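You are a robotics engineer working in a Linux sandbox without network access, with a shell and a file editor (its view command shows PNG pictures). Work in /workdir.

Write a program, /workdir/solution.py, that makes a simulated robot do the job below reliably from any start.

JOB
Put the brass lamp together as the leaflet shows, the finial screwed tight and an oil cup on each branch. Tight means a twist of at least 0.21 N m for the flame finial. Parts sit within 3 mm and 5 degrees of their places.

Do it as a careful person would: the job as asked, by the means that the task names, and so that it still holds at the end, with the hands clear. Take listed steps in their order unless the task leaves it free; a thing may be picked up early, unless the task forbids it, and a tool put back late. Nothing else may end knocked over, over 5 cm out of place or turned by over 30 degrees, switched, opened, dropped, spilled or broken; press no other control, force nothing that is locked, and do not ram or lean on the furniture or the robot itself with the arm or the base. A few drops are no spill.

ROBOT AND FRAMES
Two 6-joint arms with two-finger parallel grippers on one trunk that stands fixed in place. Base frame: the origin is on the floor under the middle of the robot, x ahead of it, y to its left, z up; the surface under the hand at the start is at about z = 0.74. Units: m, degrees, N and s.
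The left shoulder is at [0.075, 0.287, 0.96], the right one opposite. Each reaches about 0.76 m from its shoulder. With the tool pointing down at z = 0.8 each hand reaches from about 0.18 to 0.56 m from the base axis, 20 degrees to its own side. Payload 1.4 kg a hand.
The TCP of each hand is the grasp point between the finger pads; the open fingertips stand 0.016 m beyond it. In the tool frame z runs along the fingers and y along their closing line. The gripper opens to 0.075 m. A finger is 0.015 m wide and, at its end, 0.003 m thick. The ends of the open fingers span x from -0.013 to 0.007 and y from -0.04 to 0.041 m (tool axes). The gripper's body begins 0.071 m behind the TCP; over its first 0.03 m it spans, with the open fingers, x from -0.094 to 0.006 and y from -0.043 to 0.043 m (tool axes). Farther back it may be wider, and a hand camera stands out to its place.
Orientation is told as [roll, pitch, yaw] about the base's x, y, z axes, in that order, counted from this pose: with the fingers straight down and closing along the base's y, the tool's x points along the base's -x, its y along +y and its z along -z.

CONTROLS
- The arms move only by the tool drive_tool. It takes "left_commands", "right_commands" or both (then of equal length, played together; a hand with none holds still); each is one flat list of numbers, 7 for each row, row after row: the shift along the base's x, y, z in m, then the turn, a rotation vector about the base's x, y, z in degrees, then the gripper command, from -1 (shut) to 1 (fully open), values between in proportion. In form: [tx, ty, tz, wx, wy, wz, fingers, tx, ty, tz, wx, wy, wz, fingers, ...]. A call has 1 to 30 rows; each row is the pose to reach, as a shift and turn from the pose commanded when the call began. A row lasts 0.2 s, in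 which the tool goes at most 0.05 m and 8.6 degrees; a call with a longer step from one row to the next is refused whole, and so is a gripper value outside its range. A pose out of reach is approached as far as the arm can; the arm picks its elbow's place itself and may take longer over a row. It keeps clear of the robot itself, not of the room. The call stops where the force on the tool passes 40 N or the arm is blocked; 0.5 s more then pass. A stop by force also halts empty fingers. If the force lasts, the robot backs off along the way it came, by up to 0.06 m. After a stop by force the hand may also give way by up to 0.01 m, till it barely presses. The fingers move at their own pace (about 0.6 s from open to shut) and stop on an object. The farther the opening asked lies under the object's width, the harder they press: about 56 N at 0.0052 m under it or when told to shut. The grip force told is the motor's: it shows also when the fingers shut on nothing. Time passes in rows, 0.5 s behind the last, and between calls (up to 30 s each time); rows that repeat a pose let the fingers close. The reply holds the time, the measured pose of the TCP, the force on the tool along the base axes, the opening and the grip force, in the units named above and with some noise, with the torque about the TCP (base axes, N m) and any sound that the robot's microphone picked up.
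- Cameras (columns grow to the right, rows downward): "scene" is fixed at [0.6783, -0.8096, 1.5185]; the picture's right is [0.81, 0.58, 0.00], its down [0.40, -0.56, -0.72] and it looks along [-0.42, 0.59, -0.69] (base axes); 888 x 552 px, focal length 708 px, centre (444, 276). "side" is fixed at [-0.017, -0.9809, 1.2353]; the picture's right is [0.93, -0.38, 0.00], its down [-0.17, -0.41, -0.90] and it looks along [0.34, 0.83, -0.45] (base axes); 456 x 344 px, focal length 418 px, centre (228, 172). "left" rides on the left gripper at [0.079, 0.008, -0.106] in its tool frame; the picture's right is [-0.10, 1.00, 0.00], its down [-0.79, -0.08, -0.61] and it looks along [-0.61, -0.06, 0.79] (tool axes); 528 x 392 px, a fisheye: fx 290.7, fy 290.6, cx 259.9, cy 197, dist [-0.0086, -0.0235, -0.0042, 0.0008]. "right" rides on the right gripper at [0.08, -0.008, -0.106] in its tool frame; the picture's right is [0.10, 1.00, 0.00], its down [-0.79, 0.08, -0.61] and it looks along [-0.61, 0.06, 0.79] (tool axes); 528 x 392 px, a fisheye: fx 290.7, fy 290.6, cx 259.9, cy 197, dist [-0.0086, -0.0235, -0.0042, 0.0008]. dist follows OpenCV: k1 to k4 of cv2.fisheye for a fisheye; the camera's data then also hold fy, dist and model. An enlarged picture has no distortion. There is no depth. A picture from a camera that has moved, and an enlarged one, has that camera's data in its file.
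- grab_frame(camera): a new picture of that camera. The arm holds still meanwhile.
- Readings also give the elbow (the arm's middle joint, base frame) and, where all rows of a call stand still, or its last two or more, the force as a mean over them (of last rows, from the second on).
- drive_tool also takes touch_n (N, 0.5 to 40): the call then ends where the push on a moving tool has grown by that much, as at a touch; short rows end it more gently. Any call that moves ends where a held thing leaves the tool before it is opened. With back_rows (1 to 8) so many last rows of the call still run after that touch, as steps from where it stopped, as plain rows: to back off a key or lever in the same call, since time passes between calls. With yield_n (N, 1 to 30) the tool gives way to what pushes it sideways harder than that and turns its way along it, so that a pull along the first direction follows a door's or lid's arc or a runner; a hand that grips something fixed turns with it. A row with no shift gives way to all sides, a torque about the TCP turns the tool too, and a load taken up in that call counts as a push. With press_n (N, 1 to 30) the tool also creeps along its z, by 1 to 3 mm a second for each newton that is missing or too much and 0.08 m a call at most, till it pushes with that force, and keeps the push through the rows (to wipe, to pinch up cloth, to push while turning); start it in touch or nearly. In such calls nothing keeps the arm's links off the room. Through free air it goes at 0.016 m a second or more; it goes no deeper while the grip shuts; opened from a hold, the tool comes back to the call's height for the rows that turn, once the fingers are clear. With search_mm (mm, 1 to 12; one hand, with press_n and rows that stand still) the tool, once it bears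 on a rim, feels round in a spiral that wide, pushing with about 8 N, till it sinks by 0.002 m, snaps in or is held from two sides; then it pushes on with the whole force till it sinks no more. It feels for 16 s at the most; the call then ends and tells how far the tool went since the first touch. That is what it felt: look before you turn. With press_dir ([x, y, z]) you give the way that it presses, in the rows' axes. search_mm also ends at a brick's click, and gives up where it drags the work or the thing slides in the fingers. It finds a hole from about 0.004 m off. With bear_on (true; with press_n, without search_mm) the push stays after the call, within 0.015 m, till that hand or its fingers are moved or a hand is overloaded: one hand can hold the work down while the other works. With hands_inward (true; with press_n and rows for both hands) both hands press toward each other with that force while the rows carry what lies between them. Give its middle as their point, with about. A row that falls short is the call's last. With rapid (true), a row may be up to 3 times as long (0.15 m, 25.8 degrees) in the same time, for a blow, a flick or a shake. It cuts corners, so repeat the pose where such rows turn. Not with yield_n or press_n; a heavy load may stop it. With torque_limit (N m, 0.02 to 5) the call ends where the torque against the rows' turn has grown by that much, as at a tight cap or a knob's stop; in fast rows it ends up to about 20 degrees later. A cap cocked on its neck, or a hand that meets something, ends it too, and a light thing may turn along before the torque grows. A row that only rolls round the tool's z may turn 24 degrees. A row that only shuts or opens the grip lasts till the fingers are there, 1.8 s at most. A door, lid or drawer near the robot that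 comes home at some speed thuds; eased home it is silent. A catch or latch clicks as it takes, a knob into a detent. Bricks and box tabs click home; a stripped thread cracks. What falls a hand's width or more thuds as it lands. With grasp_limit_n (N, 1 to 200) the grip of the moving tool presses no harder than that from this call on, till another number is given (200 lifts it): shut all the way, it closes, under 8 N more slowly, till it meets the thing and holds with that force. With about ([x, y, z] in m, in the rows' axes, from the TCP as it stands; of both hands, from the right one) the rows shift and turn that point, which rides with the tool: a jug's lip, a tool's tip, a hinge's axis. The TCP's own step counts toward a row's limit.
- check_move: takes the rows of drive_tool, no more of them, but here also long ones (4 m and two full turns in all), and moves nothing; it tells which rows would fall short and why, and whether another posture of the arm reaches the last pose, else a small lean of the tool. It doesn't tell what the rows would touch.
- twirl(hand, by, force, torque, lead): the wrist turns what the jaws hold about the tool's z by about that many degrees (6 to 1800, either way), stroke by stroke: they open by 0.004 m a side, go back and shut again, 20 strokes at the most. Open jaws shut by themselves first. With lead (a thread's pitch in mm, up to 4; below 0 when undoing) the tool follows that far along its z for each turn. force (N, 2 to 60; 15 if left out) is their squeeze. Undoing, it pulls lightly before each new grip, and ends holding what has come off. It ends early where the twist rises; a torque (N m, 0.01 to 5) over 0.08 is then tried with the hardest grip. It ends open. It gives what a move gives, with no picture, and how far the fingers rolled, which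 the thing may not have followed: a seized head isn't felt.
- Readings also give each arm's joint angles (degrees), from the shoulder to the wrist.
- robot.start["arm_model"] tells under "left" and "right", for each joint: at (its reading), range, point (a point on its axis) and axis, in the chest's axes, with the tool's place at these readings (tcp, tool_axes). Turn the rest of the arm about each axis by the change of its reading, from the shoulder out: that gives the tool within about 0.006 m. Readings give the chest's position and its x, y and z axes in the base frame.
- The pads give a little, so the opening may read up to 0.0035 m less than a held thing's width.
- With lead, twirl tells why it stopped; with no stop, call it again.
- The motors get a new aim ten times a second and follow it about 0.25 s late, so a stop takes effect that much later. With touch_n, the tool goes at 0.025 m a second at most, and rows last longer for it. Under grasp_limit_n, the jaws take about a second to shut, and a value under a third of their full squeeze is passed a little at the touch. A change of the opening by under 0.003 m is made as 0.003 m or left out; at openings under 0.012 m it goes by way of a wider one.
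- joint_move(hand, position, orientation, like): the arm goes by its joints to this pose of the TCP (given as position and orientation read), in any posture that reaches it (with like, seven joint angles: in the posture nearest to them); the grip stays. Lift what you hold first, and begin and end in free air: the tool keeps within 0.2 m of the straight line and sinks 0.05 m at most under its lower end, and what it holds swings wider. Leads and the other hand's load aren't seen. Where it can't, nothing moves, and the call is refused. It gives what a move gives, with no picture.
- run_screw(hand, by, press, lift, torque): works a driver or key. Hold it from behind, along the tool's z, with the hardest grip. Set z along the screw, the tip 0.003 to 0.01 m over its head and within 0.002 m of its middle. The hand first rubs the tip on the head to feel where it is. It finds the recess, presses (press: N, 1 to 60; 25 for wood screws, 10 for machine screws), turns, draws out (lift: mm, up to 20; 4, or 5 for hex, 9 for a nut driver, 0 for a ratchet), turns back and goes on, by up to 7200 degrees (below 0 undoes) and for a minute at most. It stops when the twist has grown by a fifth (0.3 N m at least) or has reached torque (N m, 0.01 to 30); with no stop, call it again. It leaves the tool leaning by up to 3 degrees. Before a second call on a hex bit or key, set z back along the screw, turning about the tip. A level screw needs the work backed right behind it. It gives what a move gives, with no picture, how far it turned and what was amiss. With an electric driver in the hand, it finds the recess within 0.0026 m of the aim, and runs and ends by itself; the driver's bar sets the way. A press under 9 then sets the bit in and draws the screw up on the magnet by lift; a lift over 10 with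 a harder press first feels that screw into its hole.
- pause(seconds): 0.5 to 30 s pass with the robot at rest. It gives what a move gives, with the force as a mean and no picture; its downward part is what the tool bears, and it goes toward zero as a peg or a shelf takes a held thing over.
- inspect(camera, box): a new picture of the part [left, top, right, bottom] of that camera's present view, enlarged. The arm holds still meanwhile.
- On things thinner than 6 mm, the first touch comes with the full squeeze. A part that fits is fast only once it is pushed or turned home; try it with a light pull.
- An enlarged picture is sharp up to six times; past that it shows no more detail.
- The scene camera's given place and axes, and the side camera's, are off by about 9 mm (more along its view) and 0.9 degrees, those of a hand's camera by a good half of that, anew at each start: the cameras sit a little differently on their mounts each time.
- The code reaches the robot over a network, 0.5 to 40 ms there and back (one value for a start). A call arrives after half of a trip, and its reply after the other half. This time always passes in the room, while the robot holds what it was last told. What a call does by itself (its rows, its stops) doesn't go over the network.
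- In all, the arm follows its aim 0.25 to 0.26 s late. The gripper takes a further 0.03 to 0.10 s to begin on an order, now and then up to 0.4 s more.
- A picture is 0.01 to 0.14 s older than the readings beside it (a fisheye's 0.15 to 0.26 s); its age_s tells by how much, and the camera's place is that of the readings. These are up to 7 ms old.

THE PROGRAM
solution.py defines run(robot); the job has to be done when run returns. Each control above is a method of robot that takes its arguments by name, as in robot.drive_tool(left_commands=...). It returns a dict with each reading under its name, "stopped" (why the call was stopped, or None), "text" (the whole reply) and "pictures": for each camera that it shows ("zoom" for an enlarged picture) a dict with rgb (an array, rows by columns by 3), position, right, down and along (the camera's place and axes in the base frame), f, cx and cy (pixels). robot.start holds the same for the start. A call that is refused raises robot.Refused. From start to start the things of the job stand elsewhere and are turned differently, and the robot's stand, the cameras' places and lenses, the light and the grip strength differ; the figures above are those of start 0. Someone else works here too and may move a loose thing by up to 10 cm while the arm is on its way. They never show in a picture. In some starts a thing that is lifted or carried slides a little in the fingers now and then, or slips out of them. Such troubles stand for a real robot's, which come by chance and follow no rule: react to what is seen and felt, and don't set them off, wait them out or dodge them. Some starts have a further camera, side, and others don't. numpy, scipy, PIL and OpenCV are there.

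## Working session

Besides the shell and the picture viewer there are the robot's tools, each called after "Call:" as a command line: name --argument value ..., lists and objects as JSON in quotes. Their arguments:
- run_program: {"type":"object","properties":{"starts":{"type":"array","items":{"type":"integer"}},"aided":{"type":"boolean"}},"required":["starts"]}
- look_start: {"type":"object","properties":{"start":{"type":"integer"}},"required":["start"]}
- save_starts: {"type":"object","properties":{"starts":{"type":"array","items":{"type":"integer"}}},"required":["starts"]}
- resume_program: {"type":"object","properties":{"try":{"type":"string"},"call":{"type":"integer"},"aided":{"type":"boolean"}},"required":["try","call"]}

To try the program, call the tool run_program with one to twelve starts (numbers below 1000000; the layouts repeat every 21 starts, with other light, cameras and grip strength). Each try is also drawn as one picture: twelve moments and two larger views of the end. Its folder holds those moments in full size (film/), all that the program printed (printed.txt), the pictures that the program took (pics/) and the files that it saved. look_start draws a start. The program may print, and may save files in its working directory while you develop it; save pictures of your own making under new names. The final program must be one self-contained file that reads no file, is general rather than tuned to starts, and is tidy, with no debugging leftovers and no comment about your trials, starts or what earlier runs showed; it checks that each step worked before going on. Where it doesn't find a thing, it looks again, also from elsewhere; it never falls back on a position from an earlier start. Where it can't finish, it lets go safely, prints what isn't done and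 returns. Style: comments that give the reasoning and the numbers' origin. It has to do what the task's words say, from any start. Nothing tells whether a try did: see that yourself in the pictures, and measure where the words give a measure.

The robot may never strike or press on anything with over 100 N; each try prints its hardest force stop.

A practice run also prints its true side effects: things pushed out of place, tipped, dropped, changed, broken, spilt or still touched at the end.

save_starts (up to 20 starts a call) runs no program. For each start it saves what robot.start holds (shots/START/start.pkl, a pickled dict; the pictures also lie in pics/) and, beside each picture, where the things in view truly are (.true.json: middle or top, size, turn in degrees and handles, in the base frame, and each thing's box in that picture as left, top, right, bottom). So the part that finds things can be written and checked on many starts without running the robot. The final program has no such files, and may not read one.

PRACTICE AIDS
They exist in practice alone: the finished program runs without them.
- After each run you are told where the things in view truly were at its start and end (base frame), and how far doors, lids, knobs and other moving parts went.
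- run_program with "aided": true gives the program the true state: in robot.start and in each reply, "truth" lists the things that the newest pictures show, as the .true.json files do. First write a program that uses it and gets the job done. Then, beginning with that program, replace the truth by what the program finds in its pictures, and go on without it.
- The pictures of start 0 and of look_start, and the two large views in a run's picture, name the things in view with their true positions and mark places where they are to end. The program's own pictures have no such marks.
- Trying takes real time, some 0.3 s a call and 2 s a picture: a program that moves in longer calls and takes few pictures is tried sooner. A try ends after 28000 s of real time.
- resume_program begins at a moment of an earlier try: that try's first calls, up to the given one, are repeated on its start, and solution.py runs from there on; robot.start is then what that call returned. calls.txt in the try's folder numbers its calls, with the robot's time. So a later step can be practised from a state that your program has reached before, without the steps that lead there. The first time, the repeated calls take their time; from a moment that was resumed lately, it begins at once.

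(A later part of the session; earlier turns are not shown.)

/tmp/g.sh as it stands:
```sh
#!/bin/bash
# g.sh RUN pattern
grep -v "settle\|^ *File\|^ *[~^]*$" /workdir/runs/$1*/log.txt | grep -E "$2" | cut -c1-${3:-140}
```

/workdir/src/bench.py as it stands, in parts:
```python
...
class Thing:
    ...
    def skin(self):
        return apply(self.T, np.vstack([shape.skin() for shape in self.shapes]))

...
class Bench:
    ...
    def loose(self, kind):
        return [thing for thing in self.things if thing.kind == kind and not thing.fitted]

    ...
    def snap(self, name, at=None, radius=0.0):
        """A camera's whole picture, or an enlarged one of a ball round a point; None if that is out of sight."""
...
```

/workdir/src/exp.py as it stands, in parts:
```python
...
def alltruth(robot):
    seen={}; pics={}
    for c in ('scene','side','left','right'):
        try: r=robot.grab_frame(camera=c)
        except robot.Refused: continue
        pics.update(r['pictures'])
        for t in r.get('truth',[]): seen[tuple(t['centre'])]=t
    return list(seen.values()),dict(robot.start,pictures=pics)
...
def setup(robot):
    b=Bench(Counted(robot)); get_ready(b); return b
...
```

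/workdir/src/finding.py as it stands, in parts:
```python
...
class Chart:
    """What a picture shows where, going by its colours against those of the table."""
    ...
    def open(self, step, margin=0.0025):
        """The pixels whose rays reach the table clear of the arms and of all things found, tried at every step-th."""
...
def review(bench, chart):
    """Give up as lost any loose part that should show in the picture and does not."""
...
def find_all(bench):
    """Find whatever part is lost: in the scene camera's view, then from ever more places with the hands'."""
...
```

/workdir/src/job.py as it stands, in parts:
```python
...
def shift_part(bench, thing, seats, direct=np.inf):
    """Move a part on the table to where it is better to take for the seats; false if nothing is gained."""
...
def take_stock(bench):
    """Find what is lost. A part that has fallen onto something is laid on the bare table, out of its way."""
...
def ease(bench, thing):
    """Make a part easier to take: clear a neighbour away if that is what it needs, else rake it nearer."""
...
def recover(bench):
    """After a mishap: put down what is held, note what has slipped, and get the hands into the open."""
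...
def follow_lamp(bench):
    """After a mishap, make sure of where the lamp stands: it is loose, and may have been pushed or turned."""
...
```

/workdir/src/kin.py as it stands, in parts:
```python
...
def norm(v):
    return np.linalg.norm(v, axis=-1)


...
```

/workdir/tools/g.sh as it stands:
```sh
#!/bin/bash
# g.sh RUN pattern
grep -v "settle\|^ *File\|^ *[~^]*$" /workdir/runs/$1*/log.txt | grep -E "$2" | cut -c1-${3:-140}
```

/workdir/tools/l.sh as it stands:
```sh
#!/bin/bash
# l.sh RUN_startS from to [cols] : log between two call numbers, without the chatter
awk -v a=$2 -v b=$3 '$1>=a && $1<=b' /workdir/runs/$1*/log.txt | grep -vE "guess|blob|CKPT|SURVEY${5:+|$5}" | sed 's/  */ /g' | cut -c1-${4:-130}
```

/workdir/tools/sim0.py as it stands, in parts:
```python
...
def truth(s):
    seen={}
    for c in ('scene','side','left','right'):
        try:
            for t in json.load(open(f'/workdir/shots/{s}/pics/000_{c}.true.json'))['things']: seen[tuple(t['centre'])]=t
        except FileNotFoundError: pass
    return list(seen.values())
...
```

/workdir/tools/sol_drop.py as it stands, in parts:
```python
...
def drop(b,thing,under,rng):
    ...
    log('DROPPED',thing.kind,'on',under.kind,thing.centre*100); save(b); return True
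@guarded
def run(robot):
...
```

```bash
cd /workdir; python3 - <<'E'
s=open('tools/sol_drop.py').read()
i=s.index('@guarded')
s=s[:i]+'''def truth(b,thing,tag):
    X=thing.skin(); L=[t for t in alltruth(b.robot)[0] if KEY[t['name']]==thing.kind]
    t=min(L,key=lambda t:norm(np.array(t['centre'])-thing.centre)); log(tag,thing.kind,'true',np.array(t['centre'])*1000,'believed',(X.min(0)+X.max(0))*500,thing.T[2,:3])
@guarded
def run(robot):
    b=setup(robot); rng=np.random.default_rng(int(os.getcwd().split('start')[-1])+100); n=0
    for _ in range(20):
        if n==3: break
        kind=rng.choice(['branch']*6+['cup','finial','slim','ring'])
        thing=rng.choice(b.loose(kind)); under=rng.choice([t for t in b.things if t.kind in ('foot','dish','bowl','block') and not t.lost and t is not thing])
        try:
            if not drop(b,thing,under,rng): continue
        except Trouble as e:
            log('TROUBLE (drop)',e); recover(b)
        n+=1; tries=0
        while tries<12:
            tries+=1
            try:
                if tries>1: follow_lamp(b)
                review(b, Chart(b, b.snap('scene')))
                DEV.dump=1; find_all(b); DEV.dump=0; truth(b,thing,'RESULT'); was=thing.propped
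                take_stock(b)
                if was or shift_part(b,thing,None):
                    truth(b,thing,'TIDIED %d'%tries); break
                ease(b,thing)
            except Trouble as e:
                log('TROUBLE',e); recover(b); tries+=4*isinstance(e,Missing)
        else:
            log('GIVEN UP'); break
'''
open('tools/sol_drop.py','w').write(s)
E
cp tools/sol_drop.py solution.py
```

```text
(no output)
```

Call:
run_program --starts '[0,1,2,3,5,6]' --aided true

```text
start 0: the program ran to its end; ended at 337 s after 398 calls; force stops 0; side effects: none; picture: runs/045_start0/film.png
truly, at the start (base frame, m): lamp foot middle [0.293, -0.113, 0.849], turned 173.0 degrees; drip dish middle [0.48, 0.073, 0.75], turned -162.0 degrees; stout lamp stem middle [0.252, 0.227, 0.76], turned -108.0 degrees; branch ring middle [0.364, 0.075, 0.749], turned 166.0 degrees; slim lamp stem middle [0.486, -0.074, 0.765], turned 49.0 degrees; star oil bowl middle [0.413, 0.248, 0.753], turned -13.0 degrees; lamp bead middle [0.301, 0.322, 0.747], turned 110.0 degrees; lamp branch middle [0.587, -0.21, 0.748], turned -106.0 degrees; small oil cup middle [0.49, -0.145, 0.754], turned -30.0 degrees; lamp branch middle [0.486, -0.243, 0.748], turned -54.0 degrees; small oil cup middle [0.239, -0.256, 0.754], turned 56.0 degrees; lamp branch middle [0.335, -0.224, 0.753], turned 179.0 degrees; small oil cup middle [0.29, -0.555, 0.754], turned 54.0 degrees; lamp branch middle [0.547, -0.363, 0.748], turned -45.0 degrees; small oil cup middle [0.239, -0.427, 0.754], turned -44.0 degrees; flame finial middle [0.514, 0.255, 0.749], turned 170.0 degrees
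truly, at the end (base frame, m): lamp foot middle [0.293, -0.113, 0.849], turned 173.0 degrees; drip dish middle [0.48, 0.073, 0.75], turned -162.0 degrees; stout lamp stem middle [0.252, 0.227, 0.76], turned -108.0 degrees; branch ring middle [0.364, 0.075, 0.749], turned 166.0 degrees; slim lamp stem middle [0.486, -0.074, 0.765], turned 49.0 degrees; star oil bowl middle [0.413, 0.248, 0.753], turned -13.0 degrees; lamp bead middle [0.301, 0.322, 0.747], turned 110.0 degrees; lamp branch middle [0.455, -0.33, 0.748], turned -3.0 degrees; small oil cup middle [0.49, -0.145, 0.754], turned -30.0 degrees; lamp branch middle [0.486, -0.243, 0.748], turned -54.0 degrees; small oil cup middle [0.47, -0.433, 0.754], turned -72.0 degrees; lamp branch middle [0.338, -0.208, 0.748], turned -155.0 degrees; small oil cup middle [0.29, -0.555, 0.754], turned 54.0 degrees; lamp branch middle [0.364, 0.404, 0.748], turned 93.0 degrees; small oil cup middle [0.239, -0.427, 0.754], turned -44.0 degrees; flame finial middle [0.334, -0.481, 0.749], turned -76.0 degrees

start 1: the program ran to its end; ended at 430 s after 611 calls; force stops 0; side effects: none; picture: runs/045_start1/film.png
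truly, at the start (base frame, m): lamp foot middle [0.501, 0.038, 0.849], turned 75.0 degrees; drip dish middle [0.513, 0.278, 0.75], turned -7.0 degrees; stout lamp stem middle [0.365, 0.032, 0.76], turned 136.0 degrees; branch ring middle [0.361, 0.117, 0.749], turned 176.0 degrees; slim lamp stem middle [0.383, 0.296, 0.765], turned 48.0 degrees; star oil bowl middle [0.59, 0.423, 0.753], turned 38.0 degrees; lamp bead middle [0.444, 0.377, 0.747], turned -165.0 degrees; lamp branch middle [0.393, 0.206, 0.748], turned -4.0 degrees; small oil cup middle [0.708, 0.046, 0.754], turned 167.0 degrees; lamp branch middle [0.419, -0.264, 0.748], turned -1.0 degrees; small oil cup middle [0.648, -0.328, 0.754], turned -159.0 degrees; lamp branch middle [0.513, -0.171, 0.767], turned 10.0 degrees; small oil cup middle [0.382, -0.393, 0.754], turned 1.0 degrees; lamp branch middle [0.432, -0.183, 0.748], turned -159.0 degrees; small oil cup middle [0.376, -0.113, 0.754], turned -179.0 degrees; flame finial middle [0.7, -0.185, 0.749], turned -1.0 degrees
truly, at the end (base frame, m): lamp foot middle [0.501, 0.038, 0.849], turned 75.0 degrees; drip dish middle [0.513, 0.278, 0.75], turned -7.0 degrees; stout lamp stem middle [0.365, 0.032, 0.76], turned 136.0 degrees; branch ring middle [0.361, 0.117, 0.749], turned 176.0 degrees; slim lamp stem middle [0.383, 0.296, 0.765], turned 48.0 degrees; star oil bowl middle [0.575, 0.164, 0.753], turned -12.0 degrees; lamp bead middle [0.444, 0.377, 0.747], turned -165.0 degrees; lamp branch middle [0.393, 0.206, 0.748], turned -4.0 degrees; small oil cup middle [0.708, 0.046, 0.754], turned 167.0 degrees; lamp branch middle [0.419, -0.264, 0.748], turned -1.0 degrees; small oil cup middle [0.648, -0.328, 0.754], turned -159.0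 degrees; lamp branch middle [0.513, -0.171, 0.767], turned 10.0 degrees; small oil cup middle [0.382, -0.393, 0.754], turned 1.0 degrees; lamp branch middle [0.393, 0.433, 0.748], turned 57.0 degrees; small oil cup middle [0.376, -0.113, 0.754], turned -179.0 degrees; flame finial middle [0.7, -0.185, 0.749], turned -1.0 degrees

start 2: the program ran to its end; ended at 543 s after 725 calls; force stops 0; side effects: none; picture: runs/045_start2/film.png
truly, at the start (base frame, m): lamp foot middle [0.45, 0.09, 0.849], turned -90.0 degrees; drip dish middle [0.529, 0.25, 0.75], turned 16.0 degrees; stout lamp stem middle [0.422, 0.359, 0.76], turned -62.0 degrees; branch ring middle [0.405, 0.276, 0.749], turned -38.0 degrees; slim lamp stem middle [0.325, 0.237, 0.765], turned -41.0 degrees; star oil bowl middle [0.548, 0.407, 0.753], turned -98.0 degrees; lamp bead middle [0.332, 0.382, 0.747], turned -39.0 degrees; lamp branch middle [0.337, -0.277, 0.748], turned 28.0 degrees; small oil cup middle [0.62, -0.257, 0.754], turned 172.0 degrees; lamp branch middle [0.439, -0.253, 0.748], turned -2.0 degrees; small oil cup middle [0.583, 0.056, 0.754], turned -63.0 degrees; lamp branch middle [0.343, 0.073, 0.748], turned -93.0 degrees; small oil cup middle [0.336, -0.183, 0.754], turned -86.0 degrees; lamp branch middle [0.389, -0.095, 0.748], turned 131.0 degrees; small oil cup middle [0.727, -0.041, 0.754], turned -44.0 degrees; flame finial middle [0.64, 0.14, 0.749], turned 178.0 degrees
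truly, at the end (base frame, m): lamp foot middle [0.451, 0.086, 0.849], turned -94.0 degrees; drip dish middle [0.53, 0.25, 0.75], turned 16.0 degrees; stout lamp stem middle [0.422, 0.359, 0.76], turned -62.0 degrees; branch ring middle [0.405, 0.276, 0.749], turned -38.0 degrees; slim lamp stem middle [0.325, 0.237, 0.765], turned -41.0 degrees; star oil bowl middle [0.548, 0.407, 0.753], turned -97.0 degrees; lamp bead middle [0.332, 0.382, 0.747], turned -39.0 degrees; small oil cup middle [0.62, -0.257, 0.754], turned 172.0 degrees; small oil cup middle [0.583, 0.056, 0.754], turned -63.0 degrees; lamp branch middle [0.305, -0.106, 0.748], turned 3.0 degrees; small oil cup middle [0.336, -0.183, 0.754], turned -86.0 degrees; lamp branch middle [0.32, 0.168, 0.748], turned -3.0 degrees; small oil cup middle [0.727, -0.041, 0.754], turned -44.0 degrees; flame finial middle [0.64, 0.14, 0.749], turned 178.0 degrees; branch holder middle [0.508, -0.13, 0.751], turned -90.0 degrees
crash

start 3: the program ran to its end; ended at 412 s after 518 calls; force stops 0; side effects: none; picture: runs/045_start3/film.png
truly, at the start (base frame, m): lamp foot middle [0.388, -0.106, 0.849], turned -93.0 degrees; drip dish middle [0.544, 0.038, 0.75], turned 101.0 degrees; stout lamp stem middle [0.269, 0.068, 0.76], turned -4.0 degrees; branch ring middle [0.423, 0.243, 0.749], turned -14.0 degrees; slim lamp stem middle [0.562, 0.239, 0.765], turned -179.0 degrees; star oil bowl middle [0.378, 0.083, 0.753], turned 62.0 degrees; lamp bead middle [0.337, 0.239, 0.747], turned 76.0 degrees; lamp branch middle [0.537, -0.107, 0.748], turned 19.0 degrees; small oil cup middle [0.255, -0.103, 0.754], turned -10.0 degrees; lamp branch middle [0.425, -0.348, 0.767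], turned 39.0 degrees; small oil cup middle [0.287, -0.303, 0.754], turned -62.0 degrees; lamp branch middle [0.515, -0.454, 0.748], turned 174.0 degrees; small oil cup middle [0.359, -0.522, 0.754], turned 75.0 degrees; lamp branch middle [0.299, -0.413, 0.748], turned -30.0 degrees; small oil cup middle [0.571, -0.264, 0.754], turned 66.0 degrees; flame finial middle [0.311, -0.229, 0.749], turned -97.0 degrees
truly, at the end (base frame, m): lamp foot middle [0.388, -0.106, 0.849], turned -93.0 degrees; drip dish middle [0.545, 0.038, 0.75], turned 101.0 degrees; stout lamp stem middle [0.269, 0.068, 0.76], turned -4.0 degrees; branch ring middle [0.423, 0.243, 0.749], turned -14.0 degrees; slim lamp stem middle [0.516, 0.272, 0.765], turned -119.0 degrees; star oil bowl middle [0.378, 0.083, 0.753], turned 62.0 degrees; lamp bead middle [0.337, 0.239, 0.747], turned 76.0 degrees; lamp branch middle [0.537, -0.107, 0.748], turned 19.0 degrees; small oil cup middle [0.25, -0.106, 0.754], turned -11.0 degrees; lamp branch middle [0.425, -0.348, 0.767], turned 39.0 degrees; small oil cup middle [0.287, -0.303, 0.754], turned -62.0 degrees; lamp branch middle [0.487, 0.362, 0.748], turned -93.0 degrees; small oil cup middle [0.359, -0.522, 0.754], turned 75.0 degrees; lamp branch middle [0.349, 0.393, 0.748], turned -27.0 degrees; small oil cup middle [0.571, -0.264, 0.754], turned 66.0 degrees; flame finial middle [0.311, -0.229, 0.749], turned -97.0 degrees

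start 5: the program ran to its end; ended at 447 s after 576 calls; force stops 0; side effects: none; picture: runs/045_start5/film.png
truly, at the start (base frame, m): lamp foot middle [0.528, 0.065, 0.849], turned -97.0 degrees; drip dish middle [0.485, 0.224, 0.75], turned -100.0 degrees; stout lamp stem middle [0.345, 0.487, 0.76], turned 14.0 degrees; branch ring middle [0.317, 0.06, 0.749], turned -8.0 degrees; slim lamp stem middle [0.341, 0.228, 0.765], turned -113.0 degrees; star oil bowl middle [0.437, 0.486, 0.753], turned -176.0 degrees; lamp bead middle [0.624, 0.316, 0.747], turned -127.0 degrees; lamp branch middle [0.588, -0.31, 0.748], turned 19.0 degrees; small oil cup middle [0.463, -0.362, 0.754], turned -148.0 degrees; lamp branch middle [0.47, -0.176, 0.767], turned -10.0 degrees; small oil cup middle [0.399, 0.091, 0.754], turned 98.0 degrees; lamp branch middle [0.635, -0.07, 0.753], turned 11.0 degrees; small oil cup middle [0.348, -0.201, 0.754], turned -109.0 degrees; lamp branch middle [0.345, -0.056, 0.748], turned 129.0 degrees; small oil cup middle [0.41, -0.084, 0.754], turned 33.0 degrees; flame finial middle [0.615, 0.206, 0.749], turned -76.0 degrees
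truly, at the end (base frame, m): lamp foot middle [0.528, 0.065, 0.849], turned -97.0 degrees; drip dish middle [0.485, 0.224, 0.75], turned -100.0 degrees; stout lamp stem middle [0.345, 0.487, 0.76], turned 14.0 degrees; branch ring middle [0.317, 0.06, 0.749], turned -8.0 degrees; slim lamp stem middle [0.341, 0.228, 0.765], turned -113.0 degrees; star oil bowl middle [0.437, 0.486, 0.753], turned -178.0 degrees; lamp bead middle [0.624, 0.316, 0.747], turned -127.0 degrees; lamp branch middle [0.588, -0.31, 0.748], turned 19.0 degrees; small oil cup middle [0.463, -0.362, 0.754], turned -148.0 degrees; lamp branch middle [0.47, -0.176, 0.767], turned -10.0 degrees; small oil cup middle [0.399, 0.091, 0.754], turned 98.0 degrees; lamp branch middle [0.414, 0.001, 0.748], turned 27.0 degrees; small oil cup middle [0.348, -0.201, 0.754], turned -109.0 degrees; lamp branch middle [0.345, -0.056, 0.748], turned 129.0 degrees; small oil cup middle [0.35, 0.362, 0.754], turned 96.0 degrees; flame finial middle [0.334, 0.15, 0.749], turned 105.0 degrees

start 6: the program ran to its end; ended at 406 s after 515 calls; force stops 0; side effects: none; picture: runs/045_start6/film.png
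truly, at the start (base frame, m): lamp foot middle [0.45, -0.11, 0.849], turned -90.0 degrees; drip dish middle [0.611, 0.067, 0.75], turned -108.0 degrees; stout lamp stem middle [0.459, 0.131, 0.76], turned 8.0 degrees; branch ring middle [0.434, 0.024, 0.749], turned 163.0 degrees; slim lamp stem middle [0.32, -0.113, 0.765], turned 141.0 degrees; star oil bowl middle [0.612, 0.201, 0.753], turned 96.0 degrees; lamp bead middle [0.383, 0.299, 0.747], turned -9.0 degrees; lamp branch middle [0.415, -0.444, 0.753], turned -96.0 degrees; small oil cup middle [0.324, -0.256, 0.754], turned -5.0 degrees; lamp branch middle [0.631, -0.234, 0.748], turned -163.0 degrees; small oil cup middle [0.354, -0.333, 0.754], turned 67.0 degrees; lamp branch middle [0.335, -0.48, 0.748], turned 72.0 degrees; small oil cup middle [0.4, -0.254, 0.754], turned -13.0 degrees; lamp branch middle [0.668, -0.344, 0.748], turned 91.0 degrees; small oil cup middle [0.592, -0.168, 0.754], turned 173.0 degrees; flame finial middle [0.598, -0.049, 0.749], turned -118.0 degrees
truly, at the end (base frame, m): lamp foot middle [0.45, -0.11, 0.849], turned -90.0 degrees; drip dish middle [0.612, 0.067, 0.75], turned -108.0 degrees; stout lamp stem middle [0.459, 0.131, 0.76], turned 8.0 degrees; branch ring middle [0.434, 0.024, 0.749], turned 163.0 degrees; slim lamp stem middle [0.472, 0.235, 0.765], turned 1.0 degrees; star oil bowl middle [0.612, 0.201, 0.753], turned 96.0 degrees; lamp bead middle [0.383, 0.299, 0.747], turned -9.0 degrees; lamp branch middle [0.412, 0.403, 0.748], turned 33.0 degrees; small oil cup middle [0.324, -0.256, 0.754], turned -5.0 degrees; lamp branch middle [0.631, -0.234, 0.748], turned -163.0 degrees; small oil cup middle [0.354, -0.333, 0.754], turned 67.0 degrees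; lamp branch middle [0.353, 0.179, 0.748], turned -33.0 degrees; small oil cup middle [0.4, -0.254, 0.754], turned -13.0 degrees; lamp branch middle [0.668, -0.344, 0.748], turned 91.0 degrees; small oil cup middle [0.592, -0.168, 0.754], turned 173.0 degrees; flame finial middle [0.598, -0.049, 0.749], turned -118.0 degrees
```

```bash
cd /workdir; for s in 0 1 2 3 5 6; do echo == $s; tools/g.sh 045_start$s "DROPPED|hunt|HUNTED|RESULT|TRUE|TIDIED|TROUBLE|GIVEN UP|CRASH|RELAY|passed over|RAKE" 150 | sed 's/np.float64//'; done; grep -A14 CRASH runs/045_start2/log.txt
```

```text
== 0
  92 DROPPED finial on block [ 30.4 -24.   78. ]
 114 RESULT finial true [ 258. -241.  749.] believed [ 259.9 -241.7  753.1] [ 0.2  0.9 -0.2]
 114 RELAY finial inf 0.0 inf None
 114 RELAY cup inf 0.0 0.53 ('right', (0.0))
 148 RESULT finial true [ 258. -241.  749.] believed [ 259.4 -240.6  753.1] [ 0.2  0.9 -0.2]
 148 RELAY finial inf 0.0 0.68 ('right', (0.0))
 186 TIDIED 2 finial true [ 334. -481.  749.] believed [ 333.3 -482.3  753.1] [ 0.2  0.9 -0.2]
 215 DROPPED branch on block [ 38.9 -40.7  77.9]
 275 RESULT branch true [ 388. -410.  767.] believed [ 394.6 -408.6  750. ] [0.1 1.  0. ]
 275 RELAY branch inf 0.0 1.99 ('right', (0.0))
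 309 TIDIED 1 branch true [ 455. -330.  748.] believed [ 454.9 -326.5  750. ] [0.1 1.  0. ]
 338 DROPPED branch on dish [45.6  3.6 78.2]
 357 RESULT branch true [456. -22. 748.] believed [454.8 -18.4 750.4] [ 0.1 -1.   0. ]
 357 RELAY branch inf 0.0 1.56 ('left', (0.0))
 398 TIDIED 1 branch true [364. 404. 748.] believed [365.7 404.6 748.8] [ 0. -1. -0.]
== 1
  94 DROPPED branch on bowl [62.5 39.7 78.7]
 110 RESULT branch true [651. 378. 748.] believed [653.2 381.9 749.2] [ 0.1  1.  -0. ]
 110 RELAY branch inf 0.0 3.01 ('left', (0.0))
 142 TIDIED 1 branch true [531. 510. 748.] believed [526.4 514.  749.6] [ 0.1  1.  -0. ]
 167 DROPPED branch on bowl [55.7 38.5 78.8]
 260 RESULT branch true [553. 391. 753.] believed [550.2 396.2 747.6] [ 0.1  1.  -0.2]
 260 RELAY branch inf 0.0 inf None
 260 RELAY bowl inf 0.0 0.27 ('left', (0.0))
 299 RESULT branch true [556. 395. 748.] believed [549.9 396.4 747.6] [ 0.1  1.  -0.2]
 299 RELAY branch inf 0.0 1.44 ('left', (0.0))
 337 TIDIED 2 branch true [393. 434. 748.] believed [387.7 438.  749.3] [ 0.1  1.  -0. ]
 366 DROPPED branch on bowl [53.5 16.4 78.7]
 555    hunt branch [50.9 17.  75.8] [ 0.8  0.2 -0.6] [73.2 72.4 70.6 68.1 67.7 65.9]
 562    hunt branch [50.9 17.  75.8] [ 0.1 -0.8 -0.6] [91.4 90.6 78.9 73.1 73.  71.3]
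 571 HUNTED branch 1.81 3 [53.2 16.5 76. ]
 575 RESULT branch true [531. 163. 761.] believed [528.7 166.8 761.1] [0.4 0.9 0. ]
 575 RELAY branch inf 0.0 2.32 ('left', (0.0))
 611 TIDIED 1 branch true [393. 433. 748.] believed [391.9 429.9 749.5] [ 0.1  1.  -0. ]
== 2
  97 DROPPED branch on bowl [52.7 35.8 78.9]
 297    hunt branch [53.5 33.6 75.8] [ 0.8  0.3 -0.6] [90.6 77.7 75.  71.9 71.  71. ]
 304 HUNTED branch 1.84 2 [52.5 36.  75.9]
 308 RESULT branch true [526. 361. 759.] believed [532.2 357.4 759.3] [0.2 0.9 0.3]
 308 RELAY branch inf 0.0 1.77 ('left', (0.0))
 347 TIDIED 1 branch true [410. 480. 748.] believed [409.7 480.2 749.7] [0.1 1.  0. ]
 376 DROPPED branch on dish [48.2 24.1 77.9]
 583    hunt branch [47.2 21.1 75.8] [ 0.8  0.3 -0.6] [79.2 78.1 75.4 74.2 74.2 73. ]
 590    hunt branch [47.2 21.1 75.8] [ 0.1 -0.8 -0.6] [90.4 87.3 87.  85.4 84.  81.4]
 597 HUNTED branch 1.78 3 [48.2 23.8 75.4]
 601 RESULT branch true [482. 240. 755.] believed [480.6 237.9 755. ] [0.1 1.  0.3]
 601 RELAY branch inf 0.0 2.22 ('left', (0.0))
 636 TIDIED 1 branch true [320. 168. 748.] believed [318.3 169.  749.9] [0.1 1.  0. ]
 666 DROPPED branch on block [ 46.1 -10.7  78.1]
 686 RESULT branch true [ 407. -111.  748.] believed [ 405.4 -109.8  750.8] [ 0.1 -1.   0. ]
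 686 RELAY branch inf 0.0 1.59 ('right', (0.0))
 725 CRASH Traceback (most recent call last):
    truth(b,thing,'TIDIED %d'%tries); break
== 3
  93 DROPPED branch on foot [32.3 -9.1 79.1]
 114 RESULT branch true [ 282. -115.  748.] believed [ 283.7 -114.9  750.1] [ 0.1 -1.  -0. ]
 114 RELAY branch inf 0.0 1.93 ('left', (0.0))
 157 TIDIED 1 branch true [349. 393. 748.] believed [349.2 397.4 750.1] [ 0.1 -1.  -0. ]
 185 DROPPED branch on dish [50.8  7.  78.1]
 381    hunt branch [50.2  8.8 75.8] [ 0.8 -0.  -0.6] [89.3 78.9 75.9 74.6 70.8 68.2]
 388 HUNTED branch 1.82 2 [51.   7.  75.6]
 392 RESULT branch true [511.  70. 756.] believed [505.4  70.9 756.9] [ 0.3  1.  -0. ]
 392 RELAY branch inf 0.0 2.36 ('left', (0.0))
 430 TIDIED 1 branch true [487. 362. 748.] believed [487.2 360.8 749.8] [ 0.1  1.  -0. ]
 459 DROPPED slim on dish [50.4  6.5 79. ]
 479 RESULT slim true [474. 116. 752.] believed [472.1 116.3 752.3] [1. 0. 0.]
 479 RELAY slim inf 0.0 1.22 ('left', (0.0))
 518 TIDIED 1 slim true [516. 272. 765.] believed [515.  269.8 764.9] [-0. -0.  1.]
== 5
  97 DROPPED branch on block [ 55.1 -22.3  78.5]
 117 RESULT branch true [ 586. -242.  748.] believed [ 583.9 -250.7  750.6] [0.1 1.  0. ]
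 117 RELAY branch inf 0.0 1.99 ('right', (0.0))
 151 TIDIED 1 branch true [414.   1. 748.] believed [410.4  -4.7 750.4] [ 0.1  1.  -0. ]
 180 DROPPED cup on bowl [46.2 50.8 79.2]
 396    hunt cup [47.3 55.3 75.8] [ 0.8  0.  -0.6] []
 401    hunt cup [47.3 55.3 75.8] [-0.2  0.8 -0.6] [86.2 82.  81.9 73.4 73.  69.6]
 410    hunt cup [47.3 55.3 75.8] [ 0.6 -0.7 -0.3] [60.6 57.  53.  52.3 50.1]
 416    hunt cup [47.3 55.3 75.8] [ 0.5  0.8 -0.3] [71.3 70.7 69.6 69.1 68.9 68. ]
 423    hunt cup [48.2 51.9 75.8] [ 0.8 -0.2 -0.6] [91.6 77.1 74.1 71.9 70.6 70.2]
 428    hunt cup [48.2 51.9 75.8] [-0.1  0.8 -0.6] [88.5 88.3 86.4 86.2 83.3 79. ]
 437 HUNTED cup 1.74 3 [47.3 49.  76.7]
 441 RESULT cup true [471. 496. 770.] believed [468.7 488.7 771. ] [-0.4 -0.3  0.9]
 441 RELAY cup inf 0.0 0.39 ('left', (0.0))
 476 TIDIED 1 cup true [350. 362. 754.] believed [353.1 360.2 753.8] [0. 0. 1.]
 506 DROPPED finial on foot [47.9 11.8 78.5]
 536 RESULT finial true [459. 141. 752.] believed [465.8 134.8 753.8] [-0.3  0.9 -0.2]
 536 RELAY finial inf 0.0 1.66 ('right', (0.0))
 576 TIDIED 1 finial true [334. 150. 749.] believed [333.2 148.7 753.5] [ 0.2  0.9 -0.2]
== 6
  89 DROPPED branch on dish [56.4  5.4 78.7]
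 297    hunt branch [54.   5.9 75.8] [ 0.8 -0.2 -0.6] [83.4 71.8 70.6 70.3 69.2 68.6]
 304 HUNTED branch 1.7 2 [55.6  7.  75.6]
 308 RESULT branch true [558.  67. 756.] believed [553.9  68.1 754.3] [ 0.2 -0.9 -0.3]
 308 RELAY branch inf 0.0 1.24 ('left', (0.0))
 346 TIDIED 1 branch true [412. 403. 748.] believed [406.6 402.7 748.4] [ 0. -1.  0.]
 376 DROPPED branch on block [ 46.6 -42.2  78. ]
 395 RESULT branch true [ 471. -437.  748.] believed [ 468.2 -429.7  750.3] [ 0.1  1.  -0. ]
 395 RELAY branch inf 0.0 2.03 ('right', (0.0))
 432 TIDIED 1 branch true [353. 179. 748.] believed [347.  185.9 750.2] [0.1 1.  0. ]
 462 DROPPED slim on dish [57.3  9.9 79. ]
 482 RESULT slim true [543. 132. 752.] believed [540.5 135.6 752.6] [1. 0. 0.]
 482 RELAY slim inf 0.0 0.68 ('left', (0.0))
 515 TIDIED 1 slim true [472. 235. 765.] believed [471.  239.3 764.9] [-0.  0.  1.]
 725 CRASH Traceback (most recent call last):
  File "/workdir/src/exp.py", line 63, in run
    try: f(robot)
         ~^^^^^^^
  File "solution.py", line 44, in run
    truth(b,thing,'TIDIED %d'%tries); break
    ~~~~~^^^^^^^^^^^^^^^^^^^^^^^^^^^
  File "solution.py", line 22, in truth
    X=thing.skin(); L=[t for t in alltruth(b.robot)[0] if KEY[t['name']]==thing.kind]
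                                                          ~~~^^^^^^^^^^^
KeyError: 'branch holder'

 725 END 84.98 630.24 202
```

```bash
cd /workdir; tools/l.sh 045_start0 215 310 150 "guess|blob" | tail -70
```

```text
 215 DROPPED branch on block [ 38.9 -40.7 77.9]
 217 fit#61 scene foot q 0.96 sur 0 share 1.00 [-0. 0. -0.1] 
 218 fit#62 scene bowl q 0.80 sur 0 share 1.00 [ 0. -0.1 0. ] 
 219 fit#63 scene dish q 1.00 sur 0 share 1.00 [-0. 0.1 -0.1] 
 220 fit#64 scene branch q 0.92 sur 0 share 1.00 [-0. -0. 0.] 
 228 fit#65 right foot q 0.96 sur 0 share 0.77 [-0. 0.4 0.5] 
 229 fit#66 right bowl q 0.84 sur 2 share 1.00 [ 0.8 -0.6 0.8] 
 230 fit#67 right dish q 1.00 sur 1 share 0.94 [ 0. 0.2 -0.3] 
 231 fit#68 right branch q 0.89 sur 0 share 1.00 [ 0.2 -0.4 0.7] 
 235 fit#69 scene foot q 0.97 sur 0 share 1.00 [-0. 0. -0.] 
 236 fit#70 scene bowl q 0.80 sur 0 share 1.00 [ 0. -0.1 0.1] 
 237 fit#71 scene dish q 1.00 sur 0 share 1.00 [-0. 0.1 -0.1] 
 238 fit#72 scene branch q 0.91 sur 0 share 1.00 [-0. 0. 0.] 
 248 fit#73 left foot q 0.86 sur 1 share 1.00 [-0.3 -0.7 0.7] 
 249 fit#74 left bowl q 0.95 sur 3 share 1.00 [-1.2 0.6 1.1] 
 250 fit#75 left dish q 1.00 sur 6 share 1.00 [ 0.1 0. -1.1] 
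 251 fit#76 left branch q 0.82 sur 15 share 1.00 [-1. -0.4 1.8] 
 252 MISSING branch left [ 33.5 -22.3 75.3]
 253 fit#77 left branch! q 0.97 sur 1 share 0.85 [ 0.7 -2.4 0.2] 
 253 FOUND branch left ok d [0.7 0.8 0.4] yaw 0 up [ 0.1 1. -0. ] true [0.1 1. 0. ]
 255 fit#78 scene foot q 0.96 sur 0 share 1.00 [-0. 0. -0.1] 
 256 fit#79 scene bowl q 0.81 sur 2 share 1.00 [ 0. -0.1 -0.1] 
 257 fit#80 scene dish q 1.00 sur 2 share 1.00 [-0. 0.1 0.3] 
 258 fit#81 scene branch q 0.92 sur 0 share 1.00 [ 0. -0. -0.1] 
 266 fit#82 right branch q 0.90 sur 0 share 1.00 [-0.6 -0.8 -0.7] 
 267 fit#83 right branch q 0.87 sur 1 share 1.00 [ 0.7 -0.1 0.1] 
 268 fit#84 right finial q 0.82 sur 0 share 1.00 [-0.2 0.2 -0.1] 
 269 fit#85 right cup q 0.96 sur 1 share 1.00 [0.6 0.7 0.4] 
 271 fit#86 right branch! q 0.70 sur 0 share 0.48 [ 1.9 -0.9 0.3] 
 271 FOUND branch right ok d [ 11.3 0.1 -18.6] yaw -4 up [0.1 1. 0. ] true [0.1 1. 0. ]
 275 RESULT branch true [ 388. -410. 767.] believed [ 394.6 -408.6 750. ] [0.1 1. 0. ]
 275 RELAY branch inf 0.0 1.99 ('right', np.float64(0.0))
 279 fit#87 right branch q 0.60 sur 16 share 0.45 [-3.6 -3.8 2.8] REJECTED
 279 fit#88 right branch+ q 0.80 sur 18 share 0.51 [-4.6 -4. 4.1] 
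 279 fit#89 right branch+ q 0.78 sur 8 share 0.54 [-5.3 -3.8 5.9] 
 281 settle [ 0.6 1.2 -2.3 5.5 1.2 -0.9] [-0.8 0.2 -0.2 0.4 1. -2.5]
 282 fit#90 right branch q 0.76 sur 8 share 0.48 [ 0. -2.1 1.3] 
 284 settle [ 1.1 -0. 0.4 -1.4 -5. -1.8] [-1.2 0.2 -0.5 1.8 1.9 -3.6]
 286 settle [-0.7 0.4 0.3 -0.8 2. 5.5] [-0.8 0. -0.6 1.4 1.9 -1.1]
 286 before close [ 0.7 -0.4 -0.3 0.8 -2. -5.5]
 287 closed 25.7 29.5
 290 fit#91 right branch q 0.71 sur 6 share 0.95 [-3.2 0.2 6.1] 
 290 fit#92 right branch+ q 0.74 sur 5 share 0.94 [-3.6 1.5 8. ] 
 290 fit#93 right branch+ q 0.71 sur 2 share 0.95 [-4.9 -2.6 3.2] REJECTED
 290 fit#94 right branch+ q 0.70 sur 0 share 0.95 [-3.2 0.3 6.8] REJECTED
 290 fit#95 right branch+ q 0.84 sur 3 share 0.96 [-8.6 5.7 15.4] 
 290 in hand 25.7 [ 0.3 -3.7 -6.5 -1.7 4.1 -4. ]
 290 put down branch [ 42.4 -32. 74.7] -3.43 [0.1 1. 0. ]
 293 fit#96 right branch q 0.66 sur 2 share 0.95 [-0.9 -0.7 0.9] 
 293 fit#97 right branch+ q 0.72 sur 2 share 0.94 [-0.8 -1.9 0.8] 
 293 fit#98 right branch+ q 0.90 sur 3 share 0.95 [-7. -4.4 8.8] 
 297 down 4.0 [ 0.5 0.9 5.2 -1. -4.3 3.5] [-0.8 -0.2 -0.9]
 299 down -1.0 [-0.1 1.2 4.1 1. -2.4 1.6] [-2.3 1. 2.9]
 305 fit#99 right branch q 0.88 sur 0 share 1.00 [0.1 1.8 0.2] 
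 309 TIDIED 1 branch true [ 455. -330. 748.] believed [ 454.9 -326.5 750. ] [0.1 1. 0. ]
```

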